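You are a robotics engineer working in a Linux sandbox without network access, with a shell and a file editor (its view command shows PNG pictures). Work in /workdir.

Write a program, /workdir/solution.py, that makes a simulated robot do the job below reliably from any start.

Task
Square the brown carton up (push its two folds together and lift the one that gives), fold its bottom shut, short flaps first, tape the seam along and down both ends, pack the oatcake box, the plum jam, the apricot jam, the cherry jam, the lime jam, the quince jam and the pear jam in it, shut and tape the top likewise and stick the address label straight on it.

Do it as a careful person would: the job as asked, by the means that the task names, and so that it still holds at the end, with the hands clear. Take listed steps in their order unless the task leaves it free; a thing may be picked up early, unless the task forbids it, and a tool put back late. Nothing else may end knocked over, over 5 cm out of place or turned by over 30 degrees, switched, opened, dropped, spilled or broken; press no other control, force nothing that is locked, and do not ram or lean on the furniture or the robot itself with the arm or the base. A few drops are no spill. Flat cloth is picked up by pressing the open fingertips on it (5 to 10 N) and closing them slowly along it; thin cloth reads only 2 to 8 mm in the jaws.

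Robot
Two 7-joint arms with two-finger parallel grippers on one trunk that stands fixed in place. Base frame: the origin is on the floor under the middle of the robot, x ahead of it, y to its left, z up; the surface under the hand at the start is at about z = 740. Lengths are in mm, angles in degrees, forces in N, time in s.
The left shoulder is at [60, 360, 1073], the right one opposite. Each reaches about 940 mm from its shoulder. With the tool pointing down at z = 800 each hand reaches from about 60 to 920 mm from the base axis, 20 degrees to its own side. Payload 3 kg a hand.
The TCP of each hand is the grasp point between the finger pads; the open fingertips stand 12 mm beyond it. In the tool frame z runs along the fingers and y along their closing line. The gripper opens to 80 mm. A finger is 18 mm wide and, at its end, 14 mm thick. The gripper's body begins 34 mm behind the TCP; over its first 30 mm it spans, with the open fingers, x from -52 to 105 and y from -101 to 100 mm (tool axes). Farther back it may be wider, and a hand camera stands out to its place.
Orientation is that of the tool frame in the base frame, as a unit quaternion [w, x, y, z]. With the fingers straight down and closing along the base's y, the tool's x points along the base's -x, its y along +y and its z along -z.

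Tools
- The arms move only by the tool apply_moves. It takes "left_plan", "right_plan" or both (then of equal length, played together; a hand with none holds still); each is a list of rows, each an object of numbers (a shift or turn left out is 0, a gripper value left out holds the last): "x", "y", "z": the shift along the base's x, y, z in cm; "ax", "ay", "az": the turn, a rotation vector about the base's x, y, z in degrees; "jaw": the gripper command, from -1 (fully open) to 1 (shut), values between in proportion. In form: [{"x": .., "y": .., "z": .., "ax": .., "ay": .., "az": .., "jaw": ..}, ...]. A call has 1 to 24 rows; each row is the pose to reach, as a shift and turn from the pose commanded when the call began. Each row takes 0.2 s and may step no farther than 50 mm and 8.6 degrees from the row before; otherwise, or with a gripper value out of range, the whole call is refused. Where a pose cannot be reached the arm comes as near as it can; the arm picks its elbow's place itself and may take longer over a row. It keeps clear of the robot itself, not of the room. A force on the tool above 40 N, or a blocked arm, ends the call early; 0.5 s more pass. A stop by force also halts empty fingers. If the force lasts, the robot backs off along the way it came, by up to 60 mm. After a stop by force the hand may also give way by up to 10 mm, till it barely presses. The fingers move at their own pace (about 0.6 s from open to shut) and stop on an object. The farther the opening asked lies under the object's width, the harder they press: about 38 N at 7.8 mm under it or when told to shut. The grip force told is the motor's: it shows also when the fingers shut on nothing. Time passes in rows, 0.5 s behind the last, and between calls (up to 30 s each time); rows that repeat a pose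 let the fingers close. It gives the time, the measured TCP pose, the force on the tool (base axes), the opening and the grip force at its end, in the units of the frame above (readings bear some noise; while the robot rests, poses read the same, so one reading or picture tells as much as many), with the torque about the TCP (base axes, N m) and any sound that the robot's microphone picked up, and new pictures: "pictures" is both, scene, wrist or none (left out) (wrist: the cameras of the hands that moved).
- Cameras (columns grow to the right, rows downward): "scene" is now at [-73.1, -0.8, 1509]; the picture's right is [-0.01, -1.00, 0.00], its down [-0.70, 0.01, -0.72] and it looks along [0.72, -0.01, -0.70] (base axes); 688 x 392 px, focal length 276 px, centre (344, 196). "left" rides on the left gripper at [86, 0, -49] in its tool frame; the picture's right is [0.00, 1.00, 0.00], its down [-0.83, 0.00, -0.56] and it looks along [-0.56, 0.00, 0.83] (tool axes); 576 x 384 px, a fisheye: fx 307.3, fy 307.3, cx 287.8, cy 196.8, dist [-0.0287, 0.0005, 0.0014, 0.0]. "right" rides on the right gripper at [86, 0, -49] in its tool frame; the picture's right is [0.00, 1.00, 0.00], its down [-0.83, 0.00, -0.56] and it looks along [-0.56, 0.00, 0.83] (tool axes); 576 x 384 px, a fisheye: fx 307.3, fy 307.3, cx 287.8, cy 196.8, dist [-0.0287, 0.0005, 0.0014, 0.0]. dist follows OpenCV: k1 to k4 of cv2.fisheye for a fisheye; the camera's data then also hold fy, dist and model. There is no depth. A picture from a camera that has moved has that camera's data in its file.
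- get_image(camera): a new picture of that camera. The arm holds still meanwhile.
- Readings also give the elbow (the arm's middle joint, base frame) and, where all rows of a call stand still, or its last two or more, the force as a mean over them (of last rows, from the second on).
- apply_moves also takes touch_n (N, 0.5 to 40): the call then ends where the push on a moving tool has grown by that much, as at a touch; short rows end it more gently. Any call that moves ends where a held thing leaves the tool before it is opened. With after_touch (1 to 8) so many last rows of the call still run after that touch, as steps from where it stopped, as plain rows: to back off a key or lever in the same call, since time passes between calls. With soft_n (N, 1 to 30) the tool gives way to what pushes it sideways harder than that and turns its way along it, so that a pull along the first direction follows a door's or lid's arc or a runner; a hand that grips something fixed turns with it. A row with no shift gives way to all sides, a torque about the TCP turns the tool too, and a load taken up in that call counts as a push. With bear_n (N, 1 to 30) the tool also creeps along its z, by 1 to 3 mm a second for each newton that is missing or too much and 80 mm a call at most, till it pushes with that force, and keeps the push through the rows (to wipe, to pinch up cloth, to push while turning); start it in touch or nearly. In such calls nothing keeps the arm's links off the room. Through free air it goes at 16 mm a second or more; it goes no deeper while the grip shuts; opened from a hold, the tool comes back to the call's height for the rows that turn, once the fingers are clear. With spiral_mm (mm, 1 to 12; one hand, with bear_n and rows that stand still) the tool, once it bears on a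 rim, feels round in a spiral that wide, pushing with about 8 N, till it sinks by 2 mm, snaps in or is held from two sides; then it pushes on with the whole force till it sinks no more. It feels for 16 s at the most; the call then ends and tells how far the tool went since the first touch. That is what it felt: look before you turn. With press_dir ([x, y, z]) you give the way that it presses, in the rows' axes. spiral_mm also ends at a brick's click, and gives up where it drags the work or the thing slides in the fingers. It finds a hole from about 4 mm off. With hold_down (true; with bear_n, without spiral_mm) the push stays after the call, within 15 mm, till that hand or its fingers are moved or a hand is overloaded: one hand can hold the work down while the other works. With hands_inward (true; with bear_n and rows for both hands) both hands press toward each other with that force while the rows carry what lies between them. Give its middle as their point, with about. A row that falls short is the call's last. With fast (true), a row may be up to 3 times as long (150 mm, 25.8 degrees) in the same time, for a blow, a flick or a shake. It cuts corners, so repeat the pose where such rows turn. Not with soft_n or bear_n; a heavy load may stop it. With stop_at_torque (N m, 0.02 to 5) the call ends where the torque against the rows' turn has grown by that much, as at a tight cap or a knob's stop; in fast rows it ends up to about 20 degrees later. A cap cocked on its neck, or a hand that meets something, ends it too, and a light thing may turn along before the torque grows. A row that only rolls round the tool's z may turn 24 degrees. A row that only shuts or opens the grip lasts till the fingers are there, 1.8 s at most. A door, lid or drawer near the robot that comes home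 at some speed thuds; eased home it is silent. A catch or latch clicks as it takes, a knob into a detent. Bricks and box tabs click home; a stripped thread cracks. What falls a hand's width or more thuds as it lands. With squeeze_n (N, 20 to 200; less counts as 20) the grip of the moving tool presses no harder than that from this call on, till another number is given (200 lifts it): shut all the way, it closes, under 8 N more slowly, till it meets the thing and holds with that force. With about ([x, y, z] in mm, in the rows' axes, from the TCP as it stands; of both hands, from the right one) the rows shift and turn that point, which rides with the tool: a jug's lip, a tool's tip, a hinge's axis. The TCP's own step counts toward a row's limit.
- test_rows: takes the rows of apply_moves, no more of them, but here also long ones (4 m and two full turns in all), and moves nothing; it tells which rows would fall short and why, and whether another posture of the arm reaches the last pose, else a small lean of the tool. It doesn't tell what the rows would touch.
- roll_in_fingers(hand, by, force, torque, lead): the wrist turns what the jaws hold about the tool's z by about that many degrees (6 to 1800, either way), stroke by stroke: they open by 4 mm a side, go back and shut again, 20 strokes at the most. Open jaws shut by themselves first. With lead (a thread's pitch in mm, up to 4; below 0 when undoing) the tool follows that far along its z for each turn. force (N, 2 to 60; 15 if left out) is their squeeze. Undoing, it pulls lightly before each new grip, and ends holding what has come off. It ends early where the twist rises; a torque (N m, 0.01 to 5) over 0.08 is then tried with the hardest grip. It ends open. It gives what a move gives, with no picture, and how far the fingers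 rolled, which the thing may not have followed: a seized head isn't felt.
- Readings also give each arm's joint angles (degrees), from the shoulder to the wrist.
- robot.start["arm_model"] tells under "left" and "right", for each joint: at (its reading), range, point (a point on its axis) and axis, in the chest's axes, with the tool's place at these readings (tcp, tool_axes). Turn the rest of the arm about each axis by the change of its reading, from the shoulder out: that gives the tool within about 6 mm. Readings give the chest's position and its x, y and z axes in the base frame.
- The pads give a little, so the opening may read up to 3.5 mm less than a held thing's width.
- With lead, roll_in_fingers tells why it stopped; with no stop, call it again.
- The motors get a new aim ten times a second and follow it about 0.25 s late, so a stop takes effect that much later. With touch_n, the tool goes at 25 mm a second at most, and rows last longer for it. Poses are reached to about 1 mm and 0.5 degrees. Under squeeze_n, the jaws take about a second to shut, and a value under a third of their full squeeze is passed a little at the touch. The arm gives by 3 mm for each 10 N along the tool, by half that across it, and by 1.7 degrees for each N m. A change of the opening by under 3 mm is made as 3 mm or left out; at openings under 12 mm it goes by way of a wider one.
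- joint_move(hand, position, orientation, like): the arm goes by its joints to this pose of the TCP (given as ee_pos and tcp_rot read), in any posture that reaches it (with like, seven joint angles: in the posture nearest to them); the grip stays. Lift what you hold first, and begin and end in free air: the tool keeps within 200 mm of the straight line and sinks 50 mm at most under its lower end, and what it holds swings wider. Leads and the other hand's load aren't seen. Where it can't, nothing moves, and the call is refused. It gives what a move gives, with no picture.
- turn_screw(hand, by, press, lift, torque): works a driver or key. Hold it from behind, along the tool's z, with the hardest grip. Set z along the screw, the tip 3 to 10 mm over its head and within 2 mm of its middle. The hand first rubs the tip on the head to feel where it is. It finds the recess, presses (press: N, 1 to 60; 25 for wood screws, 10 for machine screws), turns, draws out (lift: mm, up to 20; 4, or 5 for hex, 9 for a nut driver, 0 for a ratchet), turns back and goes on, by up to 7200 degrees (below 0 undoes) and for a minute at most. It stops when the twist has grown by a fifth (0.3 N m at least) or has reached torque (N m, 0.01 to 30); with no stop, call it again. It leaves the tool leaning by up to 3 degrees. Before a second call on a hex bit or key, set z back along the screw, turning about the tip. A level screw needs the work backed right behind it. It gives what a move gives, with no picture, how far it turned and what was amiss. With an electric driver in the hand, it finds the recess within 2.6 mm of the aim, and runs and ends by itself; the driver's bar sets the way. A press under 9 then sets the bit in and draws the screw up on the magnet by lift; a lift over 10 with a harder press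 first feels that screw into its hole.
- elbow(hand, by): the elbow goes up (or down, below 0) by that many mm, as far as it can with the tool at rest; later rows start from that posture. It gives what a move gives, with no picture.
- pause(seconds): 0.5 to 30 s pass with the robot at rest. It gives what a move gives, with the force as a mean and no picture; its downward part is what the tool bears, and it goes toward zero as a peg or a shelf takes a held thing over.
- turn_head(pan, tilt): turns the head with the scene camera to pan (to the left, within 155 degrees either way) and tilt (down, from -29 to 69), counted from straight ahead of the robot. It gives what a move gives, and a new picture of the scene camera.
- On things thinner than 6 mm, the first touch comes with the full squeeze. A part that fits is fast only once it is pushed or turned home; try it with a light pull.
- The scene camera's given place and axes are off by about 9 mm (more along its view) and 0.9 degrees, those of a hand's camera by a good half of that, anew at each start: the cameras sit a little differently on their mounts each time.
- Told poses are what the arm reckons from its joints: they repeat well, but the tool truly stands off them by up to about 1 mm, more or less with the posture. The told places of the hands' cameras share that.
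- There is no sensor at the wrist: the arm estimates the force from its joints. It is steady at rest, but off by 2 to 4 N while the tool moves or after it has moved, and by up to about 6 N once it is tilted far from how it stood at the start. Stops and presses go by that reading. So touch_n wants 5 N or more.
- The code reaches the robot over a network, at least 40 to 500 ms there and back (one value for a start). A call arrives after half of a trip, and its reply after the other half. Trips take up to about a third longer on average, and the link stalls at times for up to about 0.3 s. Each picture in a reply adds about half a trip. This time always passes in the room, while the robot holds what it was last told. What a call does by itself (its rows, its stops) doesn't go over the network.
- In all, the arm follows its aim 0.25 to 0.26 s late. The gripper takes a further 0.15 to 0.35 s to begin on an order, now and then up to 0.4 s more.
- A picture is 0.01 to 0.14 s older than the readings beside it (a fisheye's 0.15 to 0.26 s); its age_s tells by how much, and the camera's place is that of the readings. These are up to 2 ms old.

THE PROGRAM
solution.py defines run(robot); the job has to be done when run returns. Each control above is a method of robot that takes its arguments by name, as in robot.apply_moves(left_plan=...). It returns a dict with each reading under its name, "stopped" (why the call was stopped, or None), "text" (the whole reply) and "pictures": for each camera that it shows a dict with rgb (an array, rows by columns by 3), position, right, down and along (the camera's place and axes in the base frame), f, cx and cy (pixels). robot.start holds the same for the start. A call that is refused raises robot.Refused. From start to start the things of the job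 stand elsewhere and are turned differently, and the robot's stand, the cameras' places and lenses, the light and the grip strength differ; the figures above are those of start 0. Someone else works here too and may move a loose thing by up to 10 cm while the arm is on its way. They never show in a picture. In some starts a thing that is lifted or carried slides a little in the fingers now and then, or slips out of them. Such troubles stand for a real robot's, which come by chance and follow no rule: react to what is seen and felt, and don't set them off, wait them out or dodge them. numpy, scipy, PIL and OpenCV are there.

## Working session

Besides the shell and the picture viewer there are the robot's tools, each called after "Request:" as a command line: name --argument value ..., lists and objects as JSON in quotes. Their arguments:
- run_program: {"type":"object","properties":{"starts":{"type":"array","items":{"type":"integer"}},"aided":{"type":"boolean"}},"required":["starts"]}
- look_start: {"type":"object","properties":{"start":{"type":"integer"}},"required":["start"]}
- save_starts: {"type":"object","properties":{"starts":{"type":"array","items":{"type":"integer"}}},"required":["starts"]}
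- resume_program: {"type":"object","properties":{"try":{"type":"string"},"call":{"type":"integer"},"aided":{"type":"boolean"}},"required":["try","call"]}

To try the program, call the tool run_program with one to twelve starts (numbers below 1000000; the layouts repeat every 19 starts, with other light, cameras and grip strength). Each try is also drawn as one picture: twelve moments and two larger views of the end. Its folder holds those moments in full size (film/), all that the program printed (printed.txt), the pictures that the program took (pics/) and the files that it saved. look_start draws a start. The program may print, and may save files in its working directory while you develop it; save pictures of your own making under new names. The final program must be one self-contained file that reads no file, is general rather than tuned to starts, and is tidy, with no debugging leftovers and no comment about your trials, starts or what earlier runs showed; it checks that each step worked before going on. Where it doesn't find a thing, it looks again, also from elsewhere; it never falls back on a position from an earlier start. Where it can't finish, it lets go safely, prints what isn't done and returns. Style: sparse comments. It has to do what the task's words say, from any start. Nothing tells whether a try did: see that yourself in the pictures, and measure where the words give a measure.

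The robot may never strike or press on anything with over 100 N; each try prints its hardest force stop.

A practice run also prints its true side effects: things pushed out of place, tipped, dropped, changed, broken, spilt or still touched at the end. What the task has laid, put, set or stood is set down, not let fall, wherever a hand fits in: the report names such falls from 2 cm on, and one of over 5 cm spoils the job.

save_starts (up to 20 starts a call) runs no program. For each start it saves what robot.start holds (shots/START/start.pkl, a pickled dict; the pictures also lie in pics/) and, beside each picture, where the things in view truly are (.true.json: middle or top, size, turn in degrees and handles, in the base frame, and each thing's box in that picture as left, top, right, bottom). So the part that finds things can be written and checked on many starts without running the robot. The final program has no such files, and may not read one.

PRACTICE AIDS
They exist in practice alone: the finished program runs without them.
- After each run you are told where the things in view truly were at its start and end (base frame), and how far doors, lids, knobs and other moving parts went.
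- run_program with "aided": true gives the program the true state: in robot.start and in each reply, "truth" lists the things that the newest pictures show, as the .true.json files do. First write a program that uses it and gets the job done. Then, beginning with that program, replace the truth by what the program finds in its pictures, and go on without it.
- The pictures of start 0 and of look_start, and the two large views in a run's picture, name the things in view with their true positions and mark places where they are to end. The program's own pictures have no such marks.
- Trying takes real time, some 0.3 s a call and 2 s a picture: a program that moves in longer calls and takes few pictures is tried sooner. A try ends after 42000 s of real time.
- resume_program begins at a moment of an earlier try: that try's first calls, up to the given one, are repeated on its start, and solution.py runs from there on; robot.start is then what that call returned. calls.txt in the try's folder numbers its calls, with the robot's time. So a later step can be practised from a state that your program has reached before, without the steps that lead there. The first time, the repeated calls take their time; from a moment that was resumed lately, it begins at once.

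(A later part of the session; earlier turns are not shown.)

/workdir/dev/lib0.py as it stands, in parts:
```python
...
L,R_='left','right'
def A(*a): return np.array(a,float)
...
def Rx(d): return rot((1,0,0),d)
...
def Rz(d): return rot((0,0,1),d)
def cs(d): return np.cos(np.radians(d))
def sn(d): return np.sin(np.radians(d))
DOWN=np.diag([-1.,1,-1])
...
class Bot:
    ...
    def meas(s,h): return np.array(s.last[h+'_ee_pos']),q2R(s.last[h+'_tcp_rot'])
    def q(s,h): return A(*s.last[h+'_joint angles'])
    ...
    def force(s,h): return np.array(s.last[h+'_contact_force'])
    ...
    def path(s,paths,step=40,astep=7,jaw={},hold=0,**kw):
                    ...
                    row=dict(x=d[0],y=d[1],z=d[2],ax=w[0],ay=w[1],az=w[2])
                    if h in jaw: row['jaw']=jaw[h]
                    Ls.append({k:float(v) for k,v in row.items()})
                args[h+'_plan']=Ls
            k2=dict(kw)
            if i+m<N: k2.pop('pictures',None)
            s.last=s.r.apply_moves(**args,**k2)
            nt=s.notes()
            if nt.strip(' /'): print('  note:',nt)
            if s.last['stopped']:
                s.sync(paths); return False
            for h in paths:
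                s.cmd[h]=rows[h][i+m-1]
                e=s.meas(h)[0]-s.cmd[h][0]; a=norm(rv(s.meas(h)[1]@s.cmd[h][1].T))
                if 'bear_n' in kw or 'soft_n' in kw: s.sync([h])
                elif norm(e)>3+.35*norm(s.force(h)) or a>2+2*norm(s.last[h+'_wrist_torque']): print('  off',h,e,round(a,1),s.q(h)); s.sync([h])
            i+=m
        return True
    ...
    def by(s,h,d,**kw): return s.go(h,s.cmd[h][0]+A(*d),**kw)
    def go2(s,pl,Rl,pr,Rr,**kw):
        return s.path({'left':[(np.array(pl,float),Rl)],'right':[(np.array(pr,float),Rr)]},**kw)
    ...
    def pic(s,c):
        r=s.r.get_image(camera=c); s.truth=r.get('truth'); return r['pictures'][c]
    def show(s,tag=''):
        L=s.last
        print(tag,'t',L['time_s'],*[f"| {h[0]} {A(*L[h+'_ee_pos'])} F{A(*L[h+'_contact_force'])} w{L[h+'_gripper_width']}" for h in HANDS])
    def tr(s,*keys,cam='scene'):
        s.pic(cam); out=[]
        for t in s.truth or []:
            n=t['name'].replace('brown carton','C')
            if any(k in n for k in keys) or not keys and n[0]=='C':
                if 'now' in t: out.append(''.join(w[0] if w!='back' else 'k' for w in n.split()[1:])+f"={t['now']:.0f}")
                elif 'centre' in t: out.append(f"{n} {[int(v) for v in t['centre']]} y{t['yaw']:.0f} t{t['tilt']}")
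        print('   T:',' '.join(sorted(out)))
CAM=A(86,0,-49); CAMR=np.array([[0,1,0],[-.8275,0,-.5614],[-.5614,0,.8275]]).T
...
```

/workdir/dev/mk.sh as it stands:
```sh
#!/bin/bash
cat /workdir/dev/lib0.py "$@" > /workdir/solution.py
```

View /workdir/v/a.png

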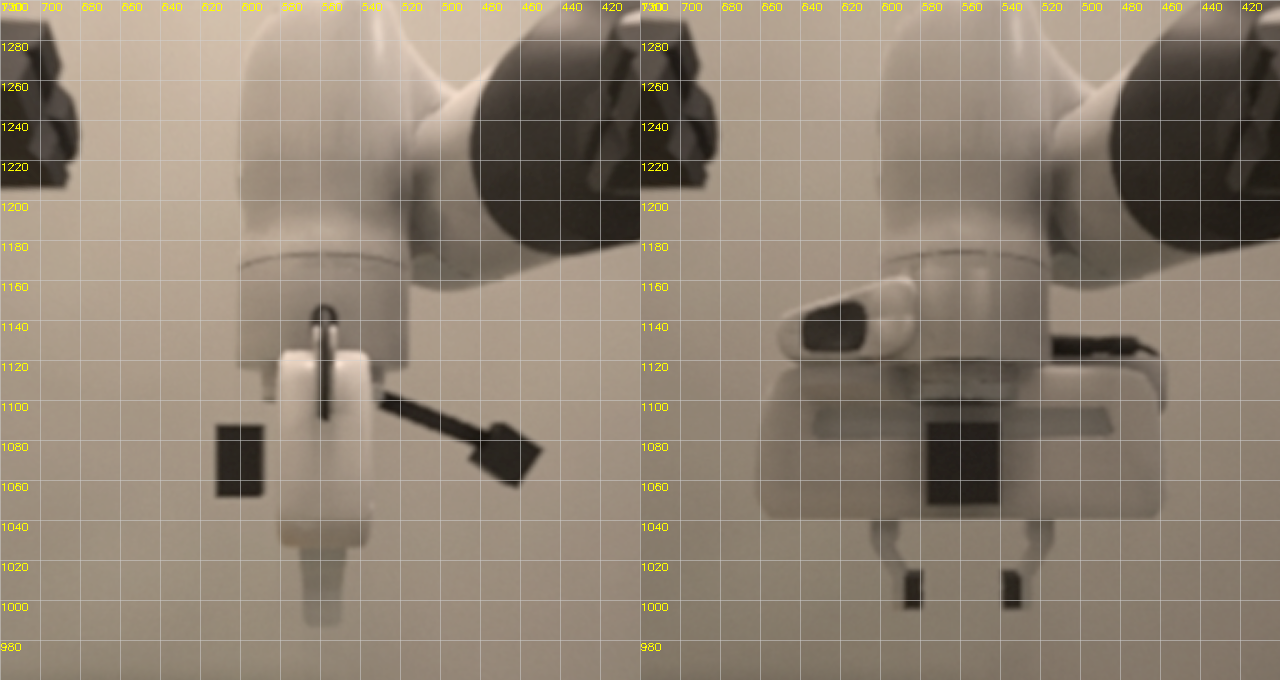

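```bash
cd /workdir; sed -n 22,29p runs/005_start0/calls.txt; python3 - <<'EOF'
s=open('dev/lib0.py').read()
s=s.replace("            if nt.strip(' /'): print('  note:',nt)","            if nt.strip(' /') and not nt.endswith('as far along as the tool got'): print('  note:',nt)")
s=s.replace("        print('   T:',","        print('   T:',")
open('dev/lib0.py','w').write(s)
EOF
cat > dev/e1.py <<'EOF'
def run(robot):
    b=Bot(robot); print('arm_model' in robot.start)
    Rl=Rz(-90)@DOWN; Rr=Rz(90)@DOWN
    b.go2((720,212,900),Rl,(720,-240,900),Rr,jaw={L:-.3,R_:-.3})
    b.go2((720,212,754),Rl,(720,-240,754),Rr); b.show()
    b.go2((720,199,754),Rl,(720,-229,754),Rr); b.show()
    for k in range(3):
        b.go2((720,199-k-1,754),Rl,(720,-229+k+1,754),Rr); b.show()
    for th in (5,10,20,30,40,50):
        Ay=190-85*(1-cs(th)); C=A(720,Ay-240-170*cs(th),745+170*sn(th))
        b.go2((720,Ay+9-3,754),Rl,C+A(0,-9+3,3),Rr,step=10); b.show(th); b.tr('wall')
    b.by(R_,(0,-100,0),step=10); b.show(); b.tr('wall'); robot.pause(seconds=5); b.tr()
EOF
dev/mk.sh dev/e1.py
```

```text
22 42.5 s apply_moves
23 43.7 s apply_moves
24 45.0 s apply_moves
25 48.0 s apply_moves
26 49.7 s apply_moves
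27 50.8 s apply_moves
28 53.6 s apply_moves
29 53.8 s get_image
```

Request:
resume_program --try "005_start0" --call 25 --aided true

```text
start 0: the program ran to its end; ended at 74 s after 22 calls; force stops 1, the hardest at 42 N; side effects: none; picture: runs/007_start0/film.png
truly, at the start (base frame, mm): oatcake box middle [719.0, 250.0, 770.0], turned 57.0 degrees; brown carton inside top [675.0, 70.0, 828.0], turned -90.0 degrees; plum jam middle [765.0, 368.0, 772.0], turned 77.0 degrees; apricot jam middle [563.0, 234.0, 772.0], turned 22.0 degrees; cherry jam middle [625.0, 432.0, 772.0], turned -41.0 degrees; lime jam middle [599.0, -341.0, 772.0], turned 100.0 degrees; quince jam middle [593.0, -466.0, 772.0], turned -20.0 degrees; pear jam middle [690.0, -287.0, 772.0], turned -75.0 degrees; address label middle [845.0, 295.0, 815.0], turned -90.0 degrees; brown carton back bottom flap middle [626.0, -100.0, 752.0], turned to 0.0 degrees (shut 90.0, open 0.0); brown carton back wall middle [720.0, -100.0, 752.0], turned to 178.0 degrees (shut 90.0, open 0.0); brown carton back top flap middle [814.0, -100.0, 752.0], turned to 0.0 degrees (shut 90.0, open 0.0); blue tape gun middle [834.0, -371.0, 769.0], turned 10.0 degrees; brown carton left bottom flap middle [630.0, 105.0, 749.0], turned to 0.0 degrees (shut 90.0, open 0.0); brown carton left wall middle [720.0, 105.0, 749.0], turned to 2.0 degrees (shut 90.0, open 0.0); brown carton front bottom flap middle [626.0, 70.0, 742.0], turned to 0.0 degrees (shut 90.0, open 0.0)
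truly, at the end (base frame, mm): oatcake box middle [730.0, 480.0, 770.0], turned 90.0 degrees; brown carton inside top [676.0, 37.0, 829.0], turned -90.0 degrees; plum jam middle [765.0, 368.0, 772.0], turned 77.0 degrees; apricot jam middle [570.0, 350.0, 772.0], turned -69.0 degrees; cherry jam middle [625.0, 432.0, 772.0], turned -41.0 degrees; lime jam middle [599.0, -341.0, 772.0], turned 100.0 degrees; quince jam middle [593.0, -466.0, 772.0], turned -20.0 degrees; pear jam middle [660.0, -519.0, 772.0], turned 15.0 degrees; address label middle [845.0, 295.0, 815.0], turned -90.0 degrees; brown carton left wall middle [720.0, 72.0, 749.0], turned to 2.0 degrees (shut 90.0, open 0.0); brown carton left top flap middle [810.0, 73.0, 748.0], turned to 0.3 degrees (shut 90.0, open 0.0); brown carton left bottom flap middle [630.0, 72.0, 748.0], turned to 0.3 degrees (shut 90.0, open 0.0); brown carton front top flap middle [814.0, 38.0, 742.0], turned to 0.0 degrees (shut 90.0, open 0.0); brown carton front bottom flap middle [627.0, 36.0, 742.0], turned to -0.0 degrees (shut 90.0, open 0.0); brown carton right wall middle [722.0, -168.0, 745.0], turned to 2.0 degrees (shut 90.0, open 0.0); blue tape gun middle [834.0, -371.0, 769.0], turned 10.0 degrees
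truly, parts that move: brown carton back bottom flap turns from 90 (shut) to 0 (open) degrees: 0 at the start, 0 to 0.4 on the way, 0.4 at the end; brown carton back wall turns from 90 (shut) to 0 (open) degrees: 178 at the start, 178 to 178 on the way, 178 at the end; brown carton back top flap turns from 90 (shut) to 0 (open) degrees: 0 at the start, 0 to 0 on the way, 0 at the end; brown carton left bottom flap turns from 90 (shut) to 0 (open) degrees: 0 at the start, 0 to 0.4 on the way, 0.3 at the end; brown carton left wall turns from 90 (shut) to 0 (open) degrees: 2 at the start, 2 to 2 on the way, 2 at the end; brown carton front bottom flap turns from 90 (shut) to 0 (open) degrees: 0 at the start, 0 to 0 on the way, -0 at the end; brown carton left top flap turns from 90 (shut) to 0 (open) degrees: 0 at the start, 0 to 0.3 on the way, 0.3 at the end; brown carton front top flap turns from 90 (shut) to 0 (open) degrees: 0 at the start, 0 to 0 on the way, 0 at the end
True
 t 52.5 | l [718.8 211.5 753.6] F[ 0.4  1.1 -0.7] w51.8 | r [ 719.6 -239.3  752.9] F[-0.1 -1.3  0. ] w52.2
 t 53.4 | l [719.6 199.2 754.5] F[-0.1  3.4 -1.4] w51.8 | r [ 719.8 -228.6  752.7] F[ 0.  -4.8 -0.6] w52.2
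 t 54.3 | l [719.6 199.4 754.5] F[-0.2  5.  -1.3] w51.8 | r [ 719.8 -228.3  752.7] F[-0.1 -5.5 -0.5] w52.2
 t 55.2 | l [719.9 199.4 754.5] F[-0.4  7.8 -0.4] w51.8 | r [ 719.9 -228.3  752.7] F[ 0.  -7.8 -1.1] w52.2
 t 56.0 | l [720.1 199.2 754.6] F[-0.6  9.7 -0.9] w51.8 | r [ 720.2 -228.4  752.7] F[ -0.2 -10.    0. ] w52.2
5 t 57.0 | l [720.1 199.1 754.8] F[0.  9.9 0. ] w51.8 | r [ 719.6 -228.3  760. ] F[-1.  -9.  -1.4] w52.2
   T: kw=178 lw=2
10 t 58.3 | l [719.9 198.6 754.4] F[ 0.1 10.7 -1.4] w51.8 | r [ 719.5 -228.3  775.3] F[-0.3 -8.9 -1.7] w52.2
   T: kw=178 lw=2
20 t 59.9 | l [720.2 198.2 754.4] F[-0.2 16.3 -0.9] w51.8 | r [ 720.  -226.2  804.4] F[  0.1 -12.   -0.6] w52.2
   T: kw=178 lw=2
  off left [ 0.8 11.4  0.6] 0.8 [  6.2  49.9   8.7  92.9 -12.   38.  -68.3]
30 t 61.4 | l [720.8 196.  754.6] F[-0.6 23.2  0.5] w51.8 | r [ 720.9 -223.9  832.5] F[  0.9 -20.7   0.5] w52.2
   T: kw=178 lw=2
  note: stopped in row 3 (left hand): the force on the tool passed its limit at 42 N (the readings are from after the stop); the commanded pose is now the measured one
40 t 63.1 | l [722.1 189.3 754.1] F[ 1.3  1.5 -2. ] w51.8 | r [ 722.3 -224.4  852.2] F[-0.8 -1.6 -0.5] w52.2
   T: kw=178 lw=2
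50 t 64.8 | l [720.7 166.  754.3] F[ 2.3  1.8 -0.6] w51.8 | r [ 720.5 -196.5  878.6] F[-0.3 -1.4  0.5] w52.2
   T: kw=178 lw=2
 t 67.8 | l [720.5 166.2 754.2] F[ 2.2  1.7 -0.6] w51.8 | r [ 720.1 -296.4  878.6] F[-0.2 -0.3 -1.2] w52.2
   T: lw=2
   T: fbf=-0 ftf=0 lbf=0 ltf=0 lw=2
```

```bash
cd /workdir; sed -i "s/{t\['now'\]:.0f}/{t['now']:.1f}/" dev/lib0.py
cat > dev/e1.py <<'EOF'
def st(b,tag):
    b.pic('scene'); w=[round(t['now'] if t['now']<90 else 180-t['now'],1) for t in b.truth if 'wall' in t['name']]
    c=[t['centre'] for t in b.truth if 'left wall' in t['name']]
    print(tag,b.meas(L)[0][1:],b.force(L)[1:],b.meas(R_)[0][1:],b.force(R_)[1:],w[:1],c)
def run(robot):
    b=Bot(robot)
    for tl,tr in [(0,0),(10,10),(10,-10)]:
        print('tilts',tl,tr)
        Rl=Rx(-tl)@Rz(-90)@DOWN; Rr=Rx(tr)@Rz(90)@DOWN
        ol=Rl@A(-9,0,12); orr=Rr@A(-9,0,12)
        def go(yl,zl,yr,zr,**k): b.go2(A(705,yl,zl)-ol,Rl,A(705,yr,zr)-orr,Rr,**k)
        go(200,800,-230,800,jaw={L:.3,R_:.3})
        go(200,744,-230,744); go(190,742+(tl>0)*0,-220,744+(tr<0)*2)
        for k in (4,8,12,14):
            go(190-k,742,-220+k,744+(tr<0)*2,step=2); st(b,k)
        for z in (3,6,10,20):
            go(190-14,742,-220+14,744+z,step=2); st(b,('z',z))
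        go(190-14,742,-220+14,744,step=4)
        for z in (3,10,20):
            go(190-14,742+z,-220+14,744,step=2); st(b,('zl',z))
        go(190-14,742,-220+14,744,step=4)
        go(200,744,-230,744);st(b,'end'); go(200,800,-230,800)
EOF
dev/mk.sh dev/e1.py
```

```text
(no output)
```

Request:
resume_program --try "007_start0" --call 26 --aided true

```text
start 0: the program ran to its end; ended at 140 s after 90 calls; force stops 8, the hardest at 51 N; side effects: none; picture: runs/008_start0/film.png
truly, at the start (base frame, mm): oatcake box middle [719.0, 250.0, 770.0], turned 57.0 degrees; brown carton inside top [675.0, 70.0, 828.0], turned -90.0 degrees; plum jam middle [765.0, 368.0, 772.0], turned 77.0 degrees; apricot jam middle [563.0, 234.0, 772.0], turned 22.0 degrees; cherry jam middle [625.0, 432.0, 772.0], turned -41.0 degrees; lime jam middle [599.0, -341.0, 772.0], turned 100.0 degrees; quince jam middle [593.0, -466.0, 772.0], turned -20.0 degrees; pear jam middle [690.0, -287.0, 772.0], turned -75.0 degrees; address label middle [845.0, 295.0, 815.0], turned -90.0 degrees; brown carton back bottom flap middle [626.0, -100.0, 752.0], turned to 0.0 degrees (shut 90.0, open 0.0); brown carton back wall middle [720.0, -100.0, 752.0], turned to 178.0 degrees (shut 90.0, open 0.0); brown carton back top flap middle [814.0, -100.0, 752.0], turned to 0.0 degrees (shut 90.0, open 0.0); blue tape gun middle [834.0, -371.0, 769.0], turned 10.0 degrees; brown carton left bottom flap middle [630.0, 105.0, 749.0], turned to 0.0 degrees (shut 90.0, open 0.0); brown carton left wall middle [720.0, 105.0, 749.0], turned to 2.0 degrees (shut 90.0, open 0.0); brown carton front bottom flap middle [626.0, 70.0, 742.0], turned to 0.0 degrees (shut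 90.0, open 0.0)
truly, at the end (base frame, mm): brown carton middle [721.0, 39.0, 742.0], turned -90.0 degrees; oatcake box middle [730.0, 480.0, 770.0], turned 90.0 degrees; brown carton inside top [676.0, 39.0, 828.0], turned -90.0 degrees; plum jam middle [765.0, 368.0, 772.0], turned 77.0 degrees; apricot jam middle [570.0, 350.0, 772.0], turned -69.0 degrees; cherry jam middle [625.0, 432.0, 772.0], turned -41.0 degrees; lime jam middle [599.0, -341.0, 772.0], turned 100.0 degrees; quince jam middle [593.0, -466.0, 772.0], turned -20.0 degrees; pear jam middle [660.0, -519.0, 772.0], turned 15.0 degrees; address label middle [845.0, 295.0, 815.0], turned -90.0 degrees; brown carton right wall middle [722.0, -166.0, 745.0], turned to 2.0 degrees (shut 90.0, open 0.0); brown carton right bottom flap middle [632.0, -166.0, 745.0], turned to 0.1 degrees (shut 90.0, open 0.0); brown carton back wall middle [722.0, -131.0, 752.0], turned to 178.0 degrees (shut 90.0, open 0.0); brown carton back bottom flap middle [628.0, -131.0, 752.0], turned to 0.1 degrees (shut 90.0, open 0.0); brown carton right top flap middle [812.0, -166.0, 745.0], turned to 0.2 degrees (shut 90.0, open 0.0); brown carton left wall middle [721.0, 74.0, 749.0], turned to 2.0 degrees (shut 90.0, open 0.0)
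truly, parts that move: brown carton back bottom flap turns from 90 (shut) to 0 (open) degrees: 0 at the start, 0 to 0.1 on the way, 0.1 at the end; brown carton back wall turns from 90 (shut) to 0 (open) degrees: 178 at the start, 173 to 178 on the way, 178 at the end; brown carton back top flap turns from 90 (shut) to 0 (open) degrees: 0 at the start, 0 to 0 on the way, 0 at the end; brown carton left bottom flap turns from 90 (shut) to 0 (open) degrees: 0 at the start, 0 to 0 on the way, 0 at the end; brown carton left wall turns from 90 (shut) to 0 (open) degrees: 2 at the start, 2 to 7 on the way, 2 at the end; brown carton front bottom flap turns from 90 (shut) to 0 (open) degrees: 0 at the start, 0 to 0 on the way, 0 at the end; brown carton right wall turns from 90 (shut) to 0 (open) degrees: 2 at the start, 2 to 7 on the way, 2 at the end; brown carton left top flap turns from 90 (shut) to 0 (open) degrees: 0 at the start, 0 to 0 on the way, 0 at the end
ow 6 (left hand): the force on the tool passed its limit at 42 N (the readings are from after the stop); the commanded pose is now the measured one
('z', 10) [200.7 754.2] [ 4.2 -1.9] [-230.5  762.8] [-3.7 -2.6] [2.7] [[723.0, 106.0, 750.0]]
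  off left [ 2.9 13.4  1.8] 0.6 [ -3.   48.8  16.6  98.6  -5.3  32.5 -77.1]
  off right [  1.4 -12.2   0.2] 0.8 [-10.1  46.3  21.4 101.4 -10.8  33.7 -75.6]
('z', 20) [200.3 754.1] [28.   3.5] [-229.1  774.5] [-26.3  -0.3] [7.0] [[723.0, 106.0, 756.0]]
  note: stopped in row 5 (left hand): the force on the tool passed its limit at 42 N (the readings are from after the stop); the commanded pose is now the measured one
  off left [1.8 9.1 1.3] 0.7 [ -2.7  48.5  16.7  98.9  -5.4  32.3 -76.6]
  off right [ 1.7 -7.2  5.5] 0.5 [ -9.6  48.5  21.2 100.2 -11.   32.8 -75.6]
('zl', 3) [196.  756.6] [14.9  2.2] [-224.1  759.8] [-11.6   9.8] [2.0] [[722.0, 101.0, 754.0]]
('zl', 10) [195.8 760.5] [28.8 -1.1] [-223.5  759.9] [-23.7  21.3] [2.0] [[721.0, 101.0, 757.0]]
('zl', 20) [195.2 769.9] [29.1 -1.2] [-223.1  759.9] [-23.4  21.5] [2.0] [[721.0, 100.0, 765.0]]
  off left [-2.2 -8.8 -0.4] 0.7 [ -4.4  48.6  17.8  99.7  -5.3  32.1 -78.6]
  off right [1.5 9.5 6. ] 0.6 [-11.   48.4  21.9 100.7 -10.9  32.5 -77.3]
end [202.1 753.9] [-0.8  0.2] [-231.4  760.3] [ 6.  18.6] [2.0] [[721.0, 92.0, 754.0]]
  off right [ -3.   -4.4 -12.3] 0.3 [-13.2  42.9  23.2 103.6  -9.9  35.9 -78. ]
tilts 10 -10
4 [202.5 753.5] [10.   8.3] [-222.4  761.6] [-2.8  1.8] [2.0] [[720.0, 102.0, 754.0]]
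8 [198.7 753.7] [10.   6.5] [-218.9  761.6] [-3.5  1.9] [2.0] [[720.0, 104.0, 754.0]]
12 [195.1 753.8] [10.5  6.2] [-214.6  761.9] [-4.2  2.7] [2.0] [[720.0, 101.0, 754.0]]
14 [194.4 753.8] [13.  6.] [-213.1  762.1] [-6.2  5. ] [2.0] [[720.0, 100.0, 754.0]]
('z', 3) [193.8 753.5] [11.3  6.5] [-212.6  762.2] [-4.9  3.2] [2.0] [[720.0, 99.0, 754.0]]
('z', 6) [192.2 753.5] [8.5 5.8] [-212.   764.5] [-1.8 -0.4] [2.0] [[720.0, 97.0, 754.0]]
('z', 10) [192.1 753.5] [8.6 6.2] [-212.2  768.2] [-0.6 -0.5] [2.0] [[720.0, 97.0, 754.0]]
('z', 20) [192.1 753.5] [8.6 6.2] [-211.9  778.8] [-1.  -0.6] [2.0] [[720.0, 97.0, 754.0]]
('zl', 3) [191.4 753.4] [6.9 0.7] [-212.5  762. ] [-3.4  8.2] [2.0] [[719.0, 97.0, 754.0]]
('zl', 10) [191.  759.5] [ 5.8 -1.4] [-212.7  762.5] [-3.9  8.6] [2.0] [[719.0, 96.0, 759.0]]
('zl', 20) [190.4 769. ] [ 5.  -1.7] [-213.  763.] [-4.6 10.1] [2.0] [[719.0, 96.0, 766.0]]
end [212.1 753.6] [0.7 0.1] [-235.1  761.9] [1.4 7. ] [2.0] [[720.0, 74.0, 754.0]]
```

```bash
cd /workdir; cut -c1-130 runs/008_start0/printed.txt | head -48
```

```text
tilts 0 0
4 [198.6 754.3] [10.8  1.1] [-228.9  757.5] [-9.7 -0.1] [2.0] [[720.0, 105.0, 749.0]]
8 [198.5 754.3] [18.   1.6] [-228.8  757.5] [-16.8  -0.3] [2.0] [[720.0, 105.0, 749.0]]
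  off right [  0.8 -12.1   1.5] 0.8 [ -1.5  47.3  13.9  98.7 -18.6  36.3 -66.7]
12 [198.4 754.4] [24.9  2.6] [-229.1  757.5] [-23.1   1.2] [2.0] [[721.0, 105.0, 749.0]]
  note: stopped in row 8 (right hand): the force on the tool passed its limit at 40 N (the readings are from after the stop); the 
14 [203.3 754.6] [4.2 2. ] [-224.3  757.7] [-4. -2.] [2.0] [[722.0, 110.0, 749.0]]
  off left [ 2.6 13.8  0.3] 0.5 [  5.7  48.1   9.   96.6 -12.1  36.4 -68.4]
  off right [  1.9 -13.7  -1. ] 0.7 [ -1.7  47.5  14.1  98.3 -18.4  36.7 -66.8]
('z', 3) [198.8 754.3] [28.2  4.4] [-228.7  758. ] [-26.3  -0.8] [2.0] [[723.0, 105.0, 749.0]]
  note: stopped in row 6 (left hand): the force on the tool passed its limit at 40 N (the readings are from after the stop); the c
('z', 6) [198.8 754.7] [4.5 1.5] [-228.6  759.2] [-3.1 -0.6] [2.0] [[722.0, 105.0, 749.0]]
  off left [ 2.3 13.6  0.6] 0.9 [  5.9  48.1   8.9  96.5 -12.3  36.7 -68. ]
  off right [  1.6 -13.4  -0.4] 0.9 [ -1.7  46.5  14.2  98.6 -18.4  37.5 -66.6]
('z', 10) [198.6 754.6] [27.7  5.1] [-228.4  765.6] [-26.2  -0.4] [3.9] [[722.0, 105.0, 751.0]]
  note: stopped in row 6 (left hand): the force on the tool passed its limit at 40 N (the readings are from after the stop); the c
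('z', 20) [197.2 754.5] [1.9 1. ] [-226.7  771.8] [-1.6 -1. ] [2.0] [[722.0, 103.0, 749.0]]
  off left [2.1 8.9 4.5] 0.2 [  5.6  47.8   9.5  96.5 -12.   36.8 -68.1]
  off right [ 2.2 -7.   6.5] 0.5 [ -1.7  47.2  14.6  98.3 -18.   36.8 -66.5]
('zl', 3) [193.  759.7] [30.1 16.1] [-218.3  761.5] [-20.1  22.7] [2.0] [[722.0, 100.0, 753.0]]
('zl', 10) [192.2 761.5] [26.5  6.4] [-217.6  760.6] [-18.2  19.6] [2.0] [[721.0, 99.0, 754.0]]
('zl', 20) [191.1 768.1] [23.6 -0.5] [-218.   760.7] [-18.4  19.7] [2.0] [[720.0, 98.0, 759.0]]
  note: stopped in row 1 (right hand): the force on the tool passed its limit at 51 N (the readings are from after the stop); the 
end [192.6 756.2] [ 2.9 -0.3] [-219.3  760.8] [1.2 2.2] [2.0] [[720.0, 96.0, 754.0]]
tilts 10 10
  note: stopped in row 2 (right hand): the force on the tool passed its limit at 40 N (the readings are from after the stop); the 
4 [200.6 753.6] [9.9 1. ] [-230.7  754.2] [-7.9 -1.6] [2.0] [[722.0, 105.0, 749.0]]
8 [200.4 753.6] [16.8  1.1] [-230.5  754.5] [-14.7  -1.2] [2.0] [[723.0, 105.0, 749.0]]
  off right [  1.3 -11.7   0.3] 0.7 [ -9.7  48.7  20.7 100.5 -11.1  32.2 -76.1]
12 [199.8 753.5] [23.2  1.3] [-230.6  754.6] [-21.5  -0.8] [2.0] [[723.0, 105.0, 749.0]]
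  off left [ 2.3 18.4  1.1] 1.3 [ -2.6  48.6  15.8  98.7  -5.5  32.8 -77.2]
14 [205.3 753.4] [36.3  2.2] [-224.6  754.6] [-35.1   0.5] [2.0] [[723.0, 111.0, 749.0]]
  note: stopped in row 3 (left hand): the force on the tool passed its limit at 40 N (the readings are from after the stop); the c
('z', 3) [205.3 753.4] [ 4.2 -1.2] [-225.4  754.7] [-2.7  0. ] [2.0] [[723.0, 110.0, 749.0]]
  off left [ 2.9 13.5  1.2] 0.7 [ -2.6  48.8  16.2  98.5  -5.4  32.6 -77.1]
  off right [  1.4 -13.   -0.5] 0.7 [ -9.8  48.1  20.9 100.6 -11.1  32.7 -76. ]
('z', 6) [200.4 753.5] [28.   0.1] [-229.9  759.8] [-25.2  -0.9] [3.7] [[723.0, 106.0, 751.0]]
  note: stopped in row 6 (left hand): the force on the tool passed its limit at 42 N (the readings are from after the stop); the c
('z', 10) [200.7 754.2] [ 4.2 -1.9] [-230.5  762.8] [-3.7 -2.6] [2.7] [[723.0, 106.0, 750.0]]
  off left [ 2.9 13.4  1.8] 0.6 [ -3.   48.8  16.6  98.6  -5.3  32.5 -77.1]
  off right [  1.4 -12.2   0.2] 0.8 [-10.1  46.3  21.4 101.4 -10.8  33.7 -75.6]
('z', 20) [200.3 754.1] [28.   3.5] [-229.1  774.5] [-26.3  -0.3] [7.0] [[723.0, 106.0, 756.0]]
  note: stopped in row 5 (left hand): the force on the tool passed its limit at 42 N (the readings are from after the stop); the c
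  off left [1.8 9.1 1.3] 0.7 [ -2.7  48.5  16.7  98.9  -5.4  32.3 -76.6]
  off right [ 1.7 -7.2  5.5] 0.5 [ -9.6  48.5  21.2 100.2 -11.   32.8 -75.6]
('zl', 3) [196.  756.6] [14.9  2.2] [-224.1  759.8] [-11.6   9.8] [2.0] [[722.0, 101.0, 754.0]]
('zl', 10) [195.8 760.5] [28.8 -1.1] [-223.5  759.9] [-23.7  21.3] [2.0] [[721.0, 101.0, 757.0]]
('zl', 20) [195.2 769.9] [29.1 -1.2] [-223.1  759.9] [-23.4  21.5] [2.0] [[721.0, 100.0, 765.0]]
```

```bash
cd /workdir; sed -i "s/norm(e)>3+.35\*norm(s.force(h))/norm(e)>4+.7*norm(s.force(h))/" dev/lib0.py
cat > dev/e1.py <<'EOF'
def st(b,tag):
    b.pic('scene'); w=[round(t['now'] if 'back' not in t['name'] else 180-t['now'],1) for t in b.truth if 'wall' in t['name']]
    c=[(t['name'][13],t['pivot']) for t in b.truth if 'wall' in t['name']]
    print(tag,b.meas(L)[0][1:],b.force(L)[1:],b.meas(R_)[0][1:],b.force(R_)[1:],w[:1],c[:1])
def run(robot):
    b=Bot(robot)
    def go(yl,zl,tl,yr,zr,tr,**k):
        Rl=Rx(-tl)@Rz(-90)@DOWN; Rr=Rx(tr)@Rz(90)@DOWN
        ol=Rl@A(-9,0,12); orr=Rr@A(-9,0,12)
        b.go2(A(715,yl,zl)-ol,Rl,A(715,yr,zr)-orr,Rr,**k)
    go(200,800,10,-230,800,10,jaw={L:-.2,R_:-.2})
    go(200,745,10,-230,745,10); go(191,744,10,-221,744,10)
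    go(176,744,10,-206,744,10,step=4); st(b,0)
    for th,p in ((5,14),(8,14),(12,12),(16,9),(22,7),(30,6),(40,5),(50,4),(60,4),(70,4),(80,4),(85,4)):
        Ay=190-110*(1-cs(th)); Cy=Ay-240-170*cs(th); Cz=744+170*sn(th)
        tl=float(np.interp(th,[50,80],[10,33]))
        go(Ay+3*sn(th)-p,741+18*sn(tl),tl,Cy-4*sn(th)+p,Cz-6-4*sn(th),float(np.interp(th,[10,40],[10,0])),step=4); st(b,th)
    b.pic(R_)
    b.by(R_,(0,-60,0),step=10); st(b,'rel')
    b.by(R_,(0,-60,0),step=10); st(b,'rel'); robot.pause(seconds=10); b.tr()
EOF
dev/mk.sh dev/e1.py
```

```text
(no output)
```

Request:
resume_program --try "007_start0" --call 26 --aided true

```text
start 0: the program ran to its end; ended at 95 s after 36 calls; force stops 0; side effects: none; picture: runs/009_start0/film.png
truly, at the start (base frame, mm): oatcake box middle [719.0, 250.0, 770.0], turned 57.0 degrees; brown carton inside top [675.0, 70.0, 828.0], turned -90.0 degrees; plum jam middle [765.0, 368.0, 772.0], turned 77.0 degrees; apricot jam middle [563.0, 234.0, 772.0], turned 22.0 degrees; cherry jam middle [625.0, 432.0, 772.0], turned -41.0 degrees; lime jam middle [599.0, -341.0, 772.0], turned 100.0 degrees; quince jam middle [593.0, -466.0, 772.0], turned -20.0 degrees; pear jam middle [690.0, -287.0, 772.0], turned -75.0 degrees; address label middle [845.0, 295.0, 815.0], turned -90.0 degrees; brown carton back bottom flap middle [626.0, -100.0, 752.0], turned to 0.0 degrees (shut 90.0, open 0.0); brown carton back wall middle [720.0, -100.0, 752.0], turned to 178.0 degrees (shut 90.0, open 0.0); brown carton back top flap middle [814.0, -100.0, 752.0], turned to 0.0 degrees (shut 90.0, open 0.0); blue tape gun middle [834.0, -371.0, 769.0], turned 10.0 degrees; brown carton left bottom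 flap middle [630.0, 105.0, 749.0], turned to 0.0 degrees (shut 90.0, open 0.0); brown carton left wall middle [720.0, 105.0, 749.0], turned to 2.0 degrees (shut 90.0, open 0.0); brown carton front bottom flap middle [626.0, 70.0, 742.0], turned to 0.0 degrees (shut 90.0, open 0.0)
truly, at the end (base frame, mm): brown carton middle [720.0, -32.0, 742.0], turned -90.0 degrees; oatcake box middle [730.0, 480.0, 770.0], turned 90.0 degrees; brown carton inside top [676.0, -32.0, 828.0], turned -90.0 degrees; plum jam middle [765.0, 368.0, 772.0], turned 77.0 degrees; apricot jam middle [570.0, 350.0, 772.0], turned -69.0 degrees; cherry jam middle [625.0, 432.0, 772.0], turned -41.0 degrees; lime jam middle [599.0, -341.0, 772.0], turned 100.0 degrees; quince jam middle [593.0, -466.0, 772.0], turned -20.0 degrees; pear jam middle [660.0, -519.0, 772.0], turned 15.0 degrees; address label middle [845.0, 295.0, 815.0], turned -90.0 degrees; brown carton left wall middle [720.0, 12.0, 782.0], turned to 25.4 degrees (shut 90.0, open 0.0); brown carton left bottom flap middle [630.0, 12.0, 782.0], turned to 0.0 degrees (shut 90.0, open 0.0); brown carton left top flap middle [810.0, 12.0, 782.0], turned to 0.0 degrees (shut 90.0, open 0.0); brown carton back wall middle [720.0, -186.0, 818.0], turned to 154.6 degrees (shut 90.0, open 0.0); brown carton right wall middle [720.0, -230.0, 778.0], turned to 25.4 degrees (shut 90.0, open 0.0); brown carton front bottom flap middle [626.0, -32.0, 742.0], turned to 0.9 degrees (shut 90.0, open 0.0)
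truly, parts that move: brown carton back bottom flap turns from 90 (shut) to 0 (open) degrees: 0 at the start, 0 to 0 on the way, 0 at the end; brown carton back wall turns from 90 (shut) to 0 (open) degrees: 178 at the start, 117.7 to 178 on the way, 154.6 at the end; brown carton back top flap turns from 90 (shut) to 0 (open) degrees: 0 at the start, 0 to 0 on the way, 0 at the end; brown carton left bottom flap turns from 90 (shut) to 0 (open) degrees: 0 at the start, 0 to 0 on the way, 0 at the end; brown carton left wall turns from 90 (shut) to 0 (open) degrees: 2 at the start, 2 to 87.8 on the way, 25.4 at the end; brown carton front bottom flap turns from 90 (shut) to 0 (open) degrees: 0 at the start, 0 to 0.9 on the way, 0.9 at the end; brown carton right wall turns from 90 (shut) to 0 (open) degrees: 2 at the start, 2 to 87.8 on the way, 25.4 at the end; brown carton left top flap turns from 90 (shut) to 0 (open) degrees: 0 at the start, 0 to 0 on the way, 0 at the end
0 [200.3 754.6] [26.6  0.4] [-229.9  755.7] [-26.4   1.2] [2.0] [('l', [722.0, 21.0, 750.0])]
5 [200.3 754.6] [26.6  0.4] [-229.8  762.9] [-25.3  -1.2] [2.0] [('l', [722.0, 21.0, 753.0])]
8 [200.3 754.6] [26.7  0.8] [-229.7  772.8] [-24.8  -2.1] [2.1] [('l', [722.0, 21.0, 757.0])]
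12 [198.9 754.4] [23.6  0. ] [-230.1  784.8] [-22.5  -2.2] [2.1] [('l', [722.0, 20.0, 762.0])]
16 [198.2 754.6] [19.6 -0.4] [-230.1  795.7] [-18.3  -0.6] [2.2] [('l', [722.0, 20.0, 767.0])]
22 [196.6 754.3] [18.9  0.2] [-228.9  813.3] [-17.5   1. ] [2.2] [('l', [722.0, 19.0, 774.0])]
30 [193.1 754.4] [23.3  0.9] [-228.   835.6] [-20.7   2. ] [2.3] [('l', [722.0, 18.0, 783.0])]
40 [174.2 753.9] [6.7 0.7] [-214.9  858.7] [-7.4  1.9] [42.3] [('l', [720.0, 37.0, 858.0])]
50 [161.9 753.9] [ 5.3 -1.7] [-206.9  878.6] [-4.8 -0.4] [52.1] [('l', [720.0, 45.0, 878.0])]
60 [145.4 755. ] [ 4.  -1.7] [-198.4  895.2] [-4.4 -1.1] [63.4] [('l', [720.0, 54.0, 898.0])]
70 [129.4 755.2] [ 3.3 -0.8] [-188.8  907.6] [-2.8 -1.4] [73.5] [('l', [720.0, 64.0, 911.0])]
80 [112.2 755.8] [ 2.  -3.5] [-179.4  914.6] [-3.1 -1.9] [83.8] [('l', [719.0, 74.0, 920.0])]
85 [103.6 756.3] [ 3.5 -1.6] [-174.   916.3] [-4.3 -1.1] [87.8] [('l', [720.0, 79.0, 914.0])]
rel [102.5 755.5] [ 0.  -1.4] [-233.7  917.2] [-1.  -1.3] [62.3] [('l', [720.0, 18.0, 899.0])]
rel [102.5 755.4] [-0.4 -2. ] [-293.9  916.9] [-0.2 -0.7] [25.4] [('l', [720.0, -66.0, 817.0])]
   T: C [720, -32, 742] y-90 t0 fbf=0.9 kw=154.6 lbf=0.0 ltf=0.0 lw=25.4 rw=25.4
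```

```bash
cd /workdir; tail -10 runs/009_start0/calls.txt | tr '\n' ';'
cat > dev/e1.py <<'EOF'
def st(b,tag):
    b.pic('scene'); w=[round(t['now'] if 'back' not in t['name'] else 180-t['now'],1) for t in b.truth if 'wall' in t['name']]
    c=[(t['name'][13],t['pivot']) for t in b.truth if 'wall' in t['name']]
    print(tag,b.meas(R_)[0][1:],b.force(R_)[1:],w[:1],c)
def run(robot):
    b=Bot(robot)
    By=-152
    def go(y,z,t,px=-9,**k):
        R=Rx(t)@Rz(90)@DOWN; b.go(R_,A(715,y,z)-R@A(px,0,12),R,**k)
    go(By-7,906,35,step=3,astep=4); st(b,'tilt')
    go(By-5,915,35,step=3); st(b,'up')
    go(By-4,916,35,0,step=3); st(b,'face')
    go(By-3,912,30,0,step=3); st(b,'press')
    b.by(L,(0,30,30)); b.by(L,(-50,100,250)); st(b,'left away')
    for th in (100,110,120,130,140):
        go(By-170*cs(th)-3,744+170*sn(th)-2,float(np.interp(th,[90,140],[30,15])),0,step=6); st(b,th)
    for th in (130,120,110,100):
        go(By-170*cs(th)-3-8,744+170*sn(th)+8,20,0,step=6); st(b,th)
    b.by(R_,(0,-60,60)); st(b,'rel'); robot.pause(seconds=20); st(b,'later'); b.tr()
EOF
dev/mk.sh dev/e1.py
```

```text
53 77.5 s get_image;54 78.9 s apply_moves;55 79.1 s get_image;56 79.4 s get_image;57 81.3 s apply_moves;58 81.5 s get_image;59 83.5 s apply_moves;60 83.7 s get_image;61 94.4 s pause;62 94.6 s get_image;
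```

Request:
resume_program --try "009_start0" --call 55 --aided true

```text
start 0: the program ran to its end; ended at 133 s after 34 calls; force stops 0; side effects: none; picture: runs/010_start0/film.png
truly, at the start (base frame, mm): oatcake box middle [719.0, 250.0, 770.0], turned 57.0 degrees; brown carton inside top [675.0, 70.0, 828.0], turned -90.0 degrees; plum jam middle [765.0, 368.0, 772.0], turned 77.0 degrees; apricot jam middle [563.0, 234.0, 772.0], turned 22.0 degrees; cherry jam middle [625.0, 432.0, 772.0], turned -41.0 degrees; lime jam middle [599.0, -341.0, 772.0], turned 100.0 degrees; quince jam middle [593.0, -466.0, 772.0], turned -20.0 degrees; pear jam middle [690.0, -287.0, 772.0], turned -75.0 degrees; address label middle [845.0, 295.0, 815.0], turned -90.0 degrees; brown carton back bottom flap middle [626.0, -100.0, 752.0], turned to 0.0 degrees (shut 90.0, open 0.0); brown carton back wall middle [720.0, -100.0, 752.0], turned to 178.0 degrees (shut 90.0, open 0.0); brown carton back top flap middle [814.0, -100.0, 752.0], turned to 0.0 degrees (shut 90.0, open 0.0); blue tape gun middle [834.0, -371.0, 769.0], turned 10.0 degrees; brown carton left bottom flap middle [630.0, 105.0, 749.0], turned to 0.0 degrees (shut 90.0, open 0.0); brown carton left wall middle [720.0, 105.0, 749.0], turned to 2.0 degrees (shut 90.0, open 0.0); brown carton front bottom flap middle [626.0, 70.0, 742.0], turned to 0.0 degrees (shut 90.0, open 0.0)
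truly, at the end (base frame, mm): brown carton middle [714.0, 66.0, 742.0], turned -90.0 degrees; oatcake box middle [730.0, 480.0, 770.0], turned 90.0 degrees; brown carton inside top [670.0, 66.0, 828.0], turned -90.0 degrees; plum jam middle [765.0, 368.0, 772.0], turned 77.0 degrees; apricot jam middle [570.0, 350.0, 772.0], turned -69.0 degrees; cherry jam middle [625.0, 432.0, 772.0], turned -41.0 degrees; lime jam middle [599.0, -341.0, 772.0], turned 100.0 degrees; quince jam middle [593.0, -466.0, 772.0], turned -20.0 degrees; pear jam middle [660.0, -519.0, 772.0], turned 15.0 degrees; address label middle [845.0, 295.0, 815.0], turned -90.0 degrees; brown carton back wall middle [713.0, -88.0, 817.0], turned to 155.1 degrees (shut 90.0, open 0.0); brown carton right wall middle [713.0, -132.0, 778.0], turned to 24.9 degrees (shut 90.0, open 0.0); brown carton back top flap middle [807.0, -89.0, 817.0], turned to 0.1 degrees (shut 90.0, open 0.0); brown carton back bottom flap middle [619.0, -87.0, 817.0], turned to 0.1 degrees (shut 90.0, open 0.0); brown carton right top flap middle [803.0, -132.0, 778.0], turned to -0.1 degrees (shut 90.0, open 0.0); brown carton right bottom flap middle [623.0, -131.0, 778.0], turned to -0.1 degrees (shut 90.0, open 0.0)
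truly, parts that move: brown carton back bottom flap turns from 90 (shut) to 0 (open) degrees: 0 at the start, 0 to 0.1 on the way, 0.1 at the end; brown carton back wall turns from 90 (shut) to 0 (open) degrees: 178 at the start, 110.9 to 178 on the way, 155.1 at the end; brown carton back top flap turns from 90 (shut) to 0 (open) degrees: 0 at the start, 0 to 0.1 on the way, 0.1 at the end; brown carton left bottom flap turns from 90 (shut) to 0 (open) degrees: 0 at the start, 0 to 0 on the way, 0 at the end; brown carton left wall turns from 90 (shut) to 0 (open) degrees: 2 at the start, 2 to 87.8 on the way, 24.9 at the end; brown carton front bottom flap turns from 90 (shut) to 0 (open) degrees: 0 at the start, 0 to 0 on the way, 0 at the end; brown carton right wall turns from 90 (shut) to 0 (open) degrees: 2 at the start, 2 to 87.8 on the way, 24.9 at the end; brown carton left top flap turns from 90 (shut) to 0 (open) degrees: 0 at the start, 0 to 0 on the way, 0 at the end
tilt [-173.4  911.2] [-0.5 -1.5] [71.5] [('r', [721.0, -148.0, 803.0]), ('l', [721.0, 73.0, 913.0])]
up [-171.4  919.6] [-1.3 -1.9] [69.3] [('r', [721.0, -145.0, 811.0]), ('l', [721.0, 72.0, 913.0])]
face [-164.1  926.9] [-5.2 -0.8] [69.1] [('r', [721.0, -142.0, 820.0]), ('l', [721.0, 79.0, 913.0]), ('b', [721.0, -148.0, 990.0])]
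press [-162.2  924.7] [-4.4 -1.3] [74.8] [('r', [721.0, -149.0, 816.0]), ('l', [721.0, 87.0, 913.0])]
left away [-160.4  922.8] [-1.  -1.3] [24.9] [('b', [712.0, -208.0, 815.0]), ('r', [713.0, -54.0, 743.0])]
100 [-131.2  920.1] [-1.2 -2. ] [24.9] [('b', [712.0, -208.0, 815.0]), ('r', [713.0, -54.0, 743.0])]
110 [-102.   912.8] [-1.  -1.3] [24.9] [('b', [712.0, -208.0, 815.0]), ('r', [713.0, -54.0, 743.0])]
120 [-73.8 901.1] [ 0. -1.] [24.9] [('b', [712.0, -208.0, 815.0]), ('r', [713.0, -54.0, 743.0])]
130 [-49.1 883.8] [-0.4 -1.5] [24.9] [('b', [712.0, -208.0, 815.0]), ('r', [713.0, -54.0, 743.0])]
140 [-28.  863.3] [-2.  -1.1] [24.9] [('b', [712.0, -208.0, 815.0]), ('r', [713.0, -54.0, 743.0]), ('l', [714.0, 32.0, 815.0])]
130 [-57.7 894.1] [-0.4 -0.8] [24.9] [('b', [712.0, -208.0, 815.0]), ('r', [713.0, -54.0, 743.0])]
120 [-82.1 911.2] [ 0.  -2.2] [24.9] [('b', [712.0, -208.0, 815.0]), ('r', [713.0, -54.0, 743.0])]
110 [-108.8  923.2] [ 1.  -1.1] [24.9] [('b', [712.0, -208.0, 815.0]), ('r', [713.0, -54.0, 743.0])]
100 [-137.5  930.8] [ 1.1 -1.5] [24.9] [('b', [712.0, -208.0, 815.0]), ('r', [713.0, -54.0, 743.0])]
rel [-198.1  991.3] [ 0.3 -1.7] [24.9] [('b', [712.0, -208.0, 815.0]), ('r', [713.0, -54.0, 743.0])]
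later [-198.1  991.3] [ 0.3 -1.7] [24.9] [('b', [712.0, -208.0, 815.0]), ('r', [713.0, -54.0, 743.0])]
   T: C [714, 66, 742] y-90 t0 kbf=0.1 ktf=0.1 kw=155.1 rbf=-0.1 rtf=-0.1 rw=24.9
```

```bash
cd /workdir; cat > dev/e1.py <<'EOF'
def st(b,tag):
    b.pic('scene'); w=[round(t['now'] if 'back' not in t['name'] else 180-t['now'],1) for t in b.truth if 'wall' in t['name']]
    c=[(t['name'][13],t['pivot'][1:]) for t in b.truth if 'wall' in t['name']]
    print(tag,b.meas(R_)[0][1:],b.force(R_)[1:],w[:1],c)
def run(robot):
    b=Bot(robot)
    def lp(y,t): R=Rx(-t)@Rz(-90)@DOWN; return A(715,y,741+18*sn(t))-R@A(-9,0,12),R
    def rp(y,z,t,s): R=Rx(t)@Rz(90)@DOWN; return A(715,y,z)-R@A(-9.5,0,12-s),R
    for th,t,s in ((50,-8,8),(60,-16,10),(70,-24,12),(80,-32,14),(88,-40,16)):
        Ay=190-110*(1-cs(th)); By=Ay-240
        b.go2(*lp(Ay+3*sn(th)-2,float(np.interp(th,[50,80],[10,33]))),*rp(By-170*cs(th)-4*sn(th)+2,744+170*sn(th)-1,t,s),step=5,astep=4); st(b,th)
    for s in (20,24,28,32):
        b.go(R_,*rp(By-170*cs(th)-2,913,-40,16)); b.by(R_,(0,0,-(s-16)*.8)); st(b,('s',s))
    b.by(L,(0,30,30)); b.by(L,(-50,150,250)); st(b,'left away')
    p0=b.cmd[R_][0]-A(0,-170*cs(88),170*sn(88)); print(b.q(R_))
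    for th in (100,110,120,130,140):
        b.go(R_,p0+A(0,-170*cs(th),170*sn(th)+3),step=6); st(b,th)
    for th in (130,120,110,100):
        b.go(R_,p0+A(0,-170*cs(th)-6,170*sn(th)+14),step=6); st(b,th)
    b.by(R_,(0,-60,60)); st(b,'rel'); robot.pause(seconds=20); st(b,'later'); b.tr()
EOF
dev/mk.sh dev/e1.py
```

```text
(no output)
```

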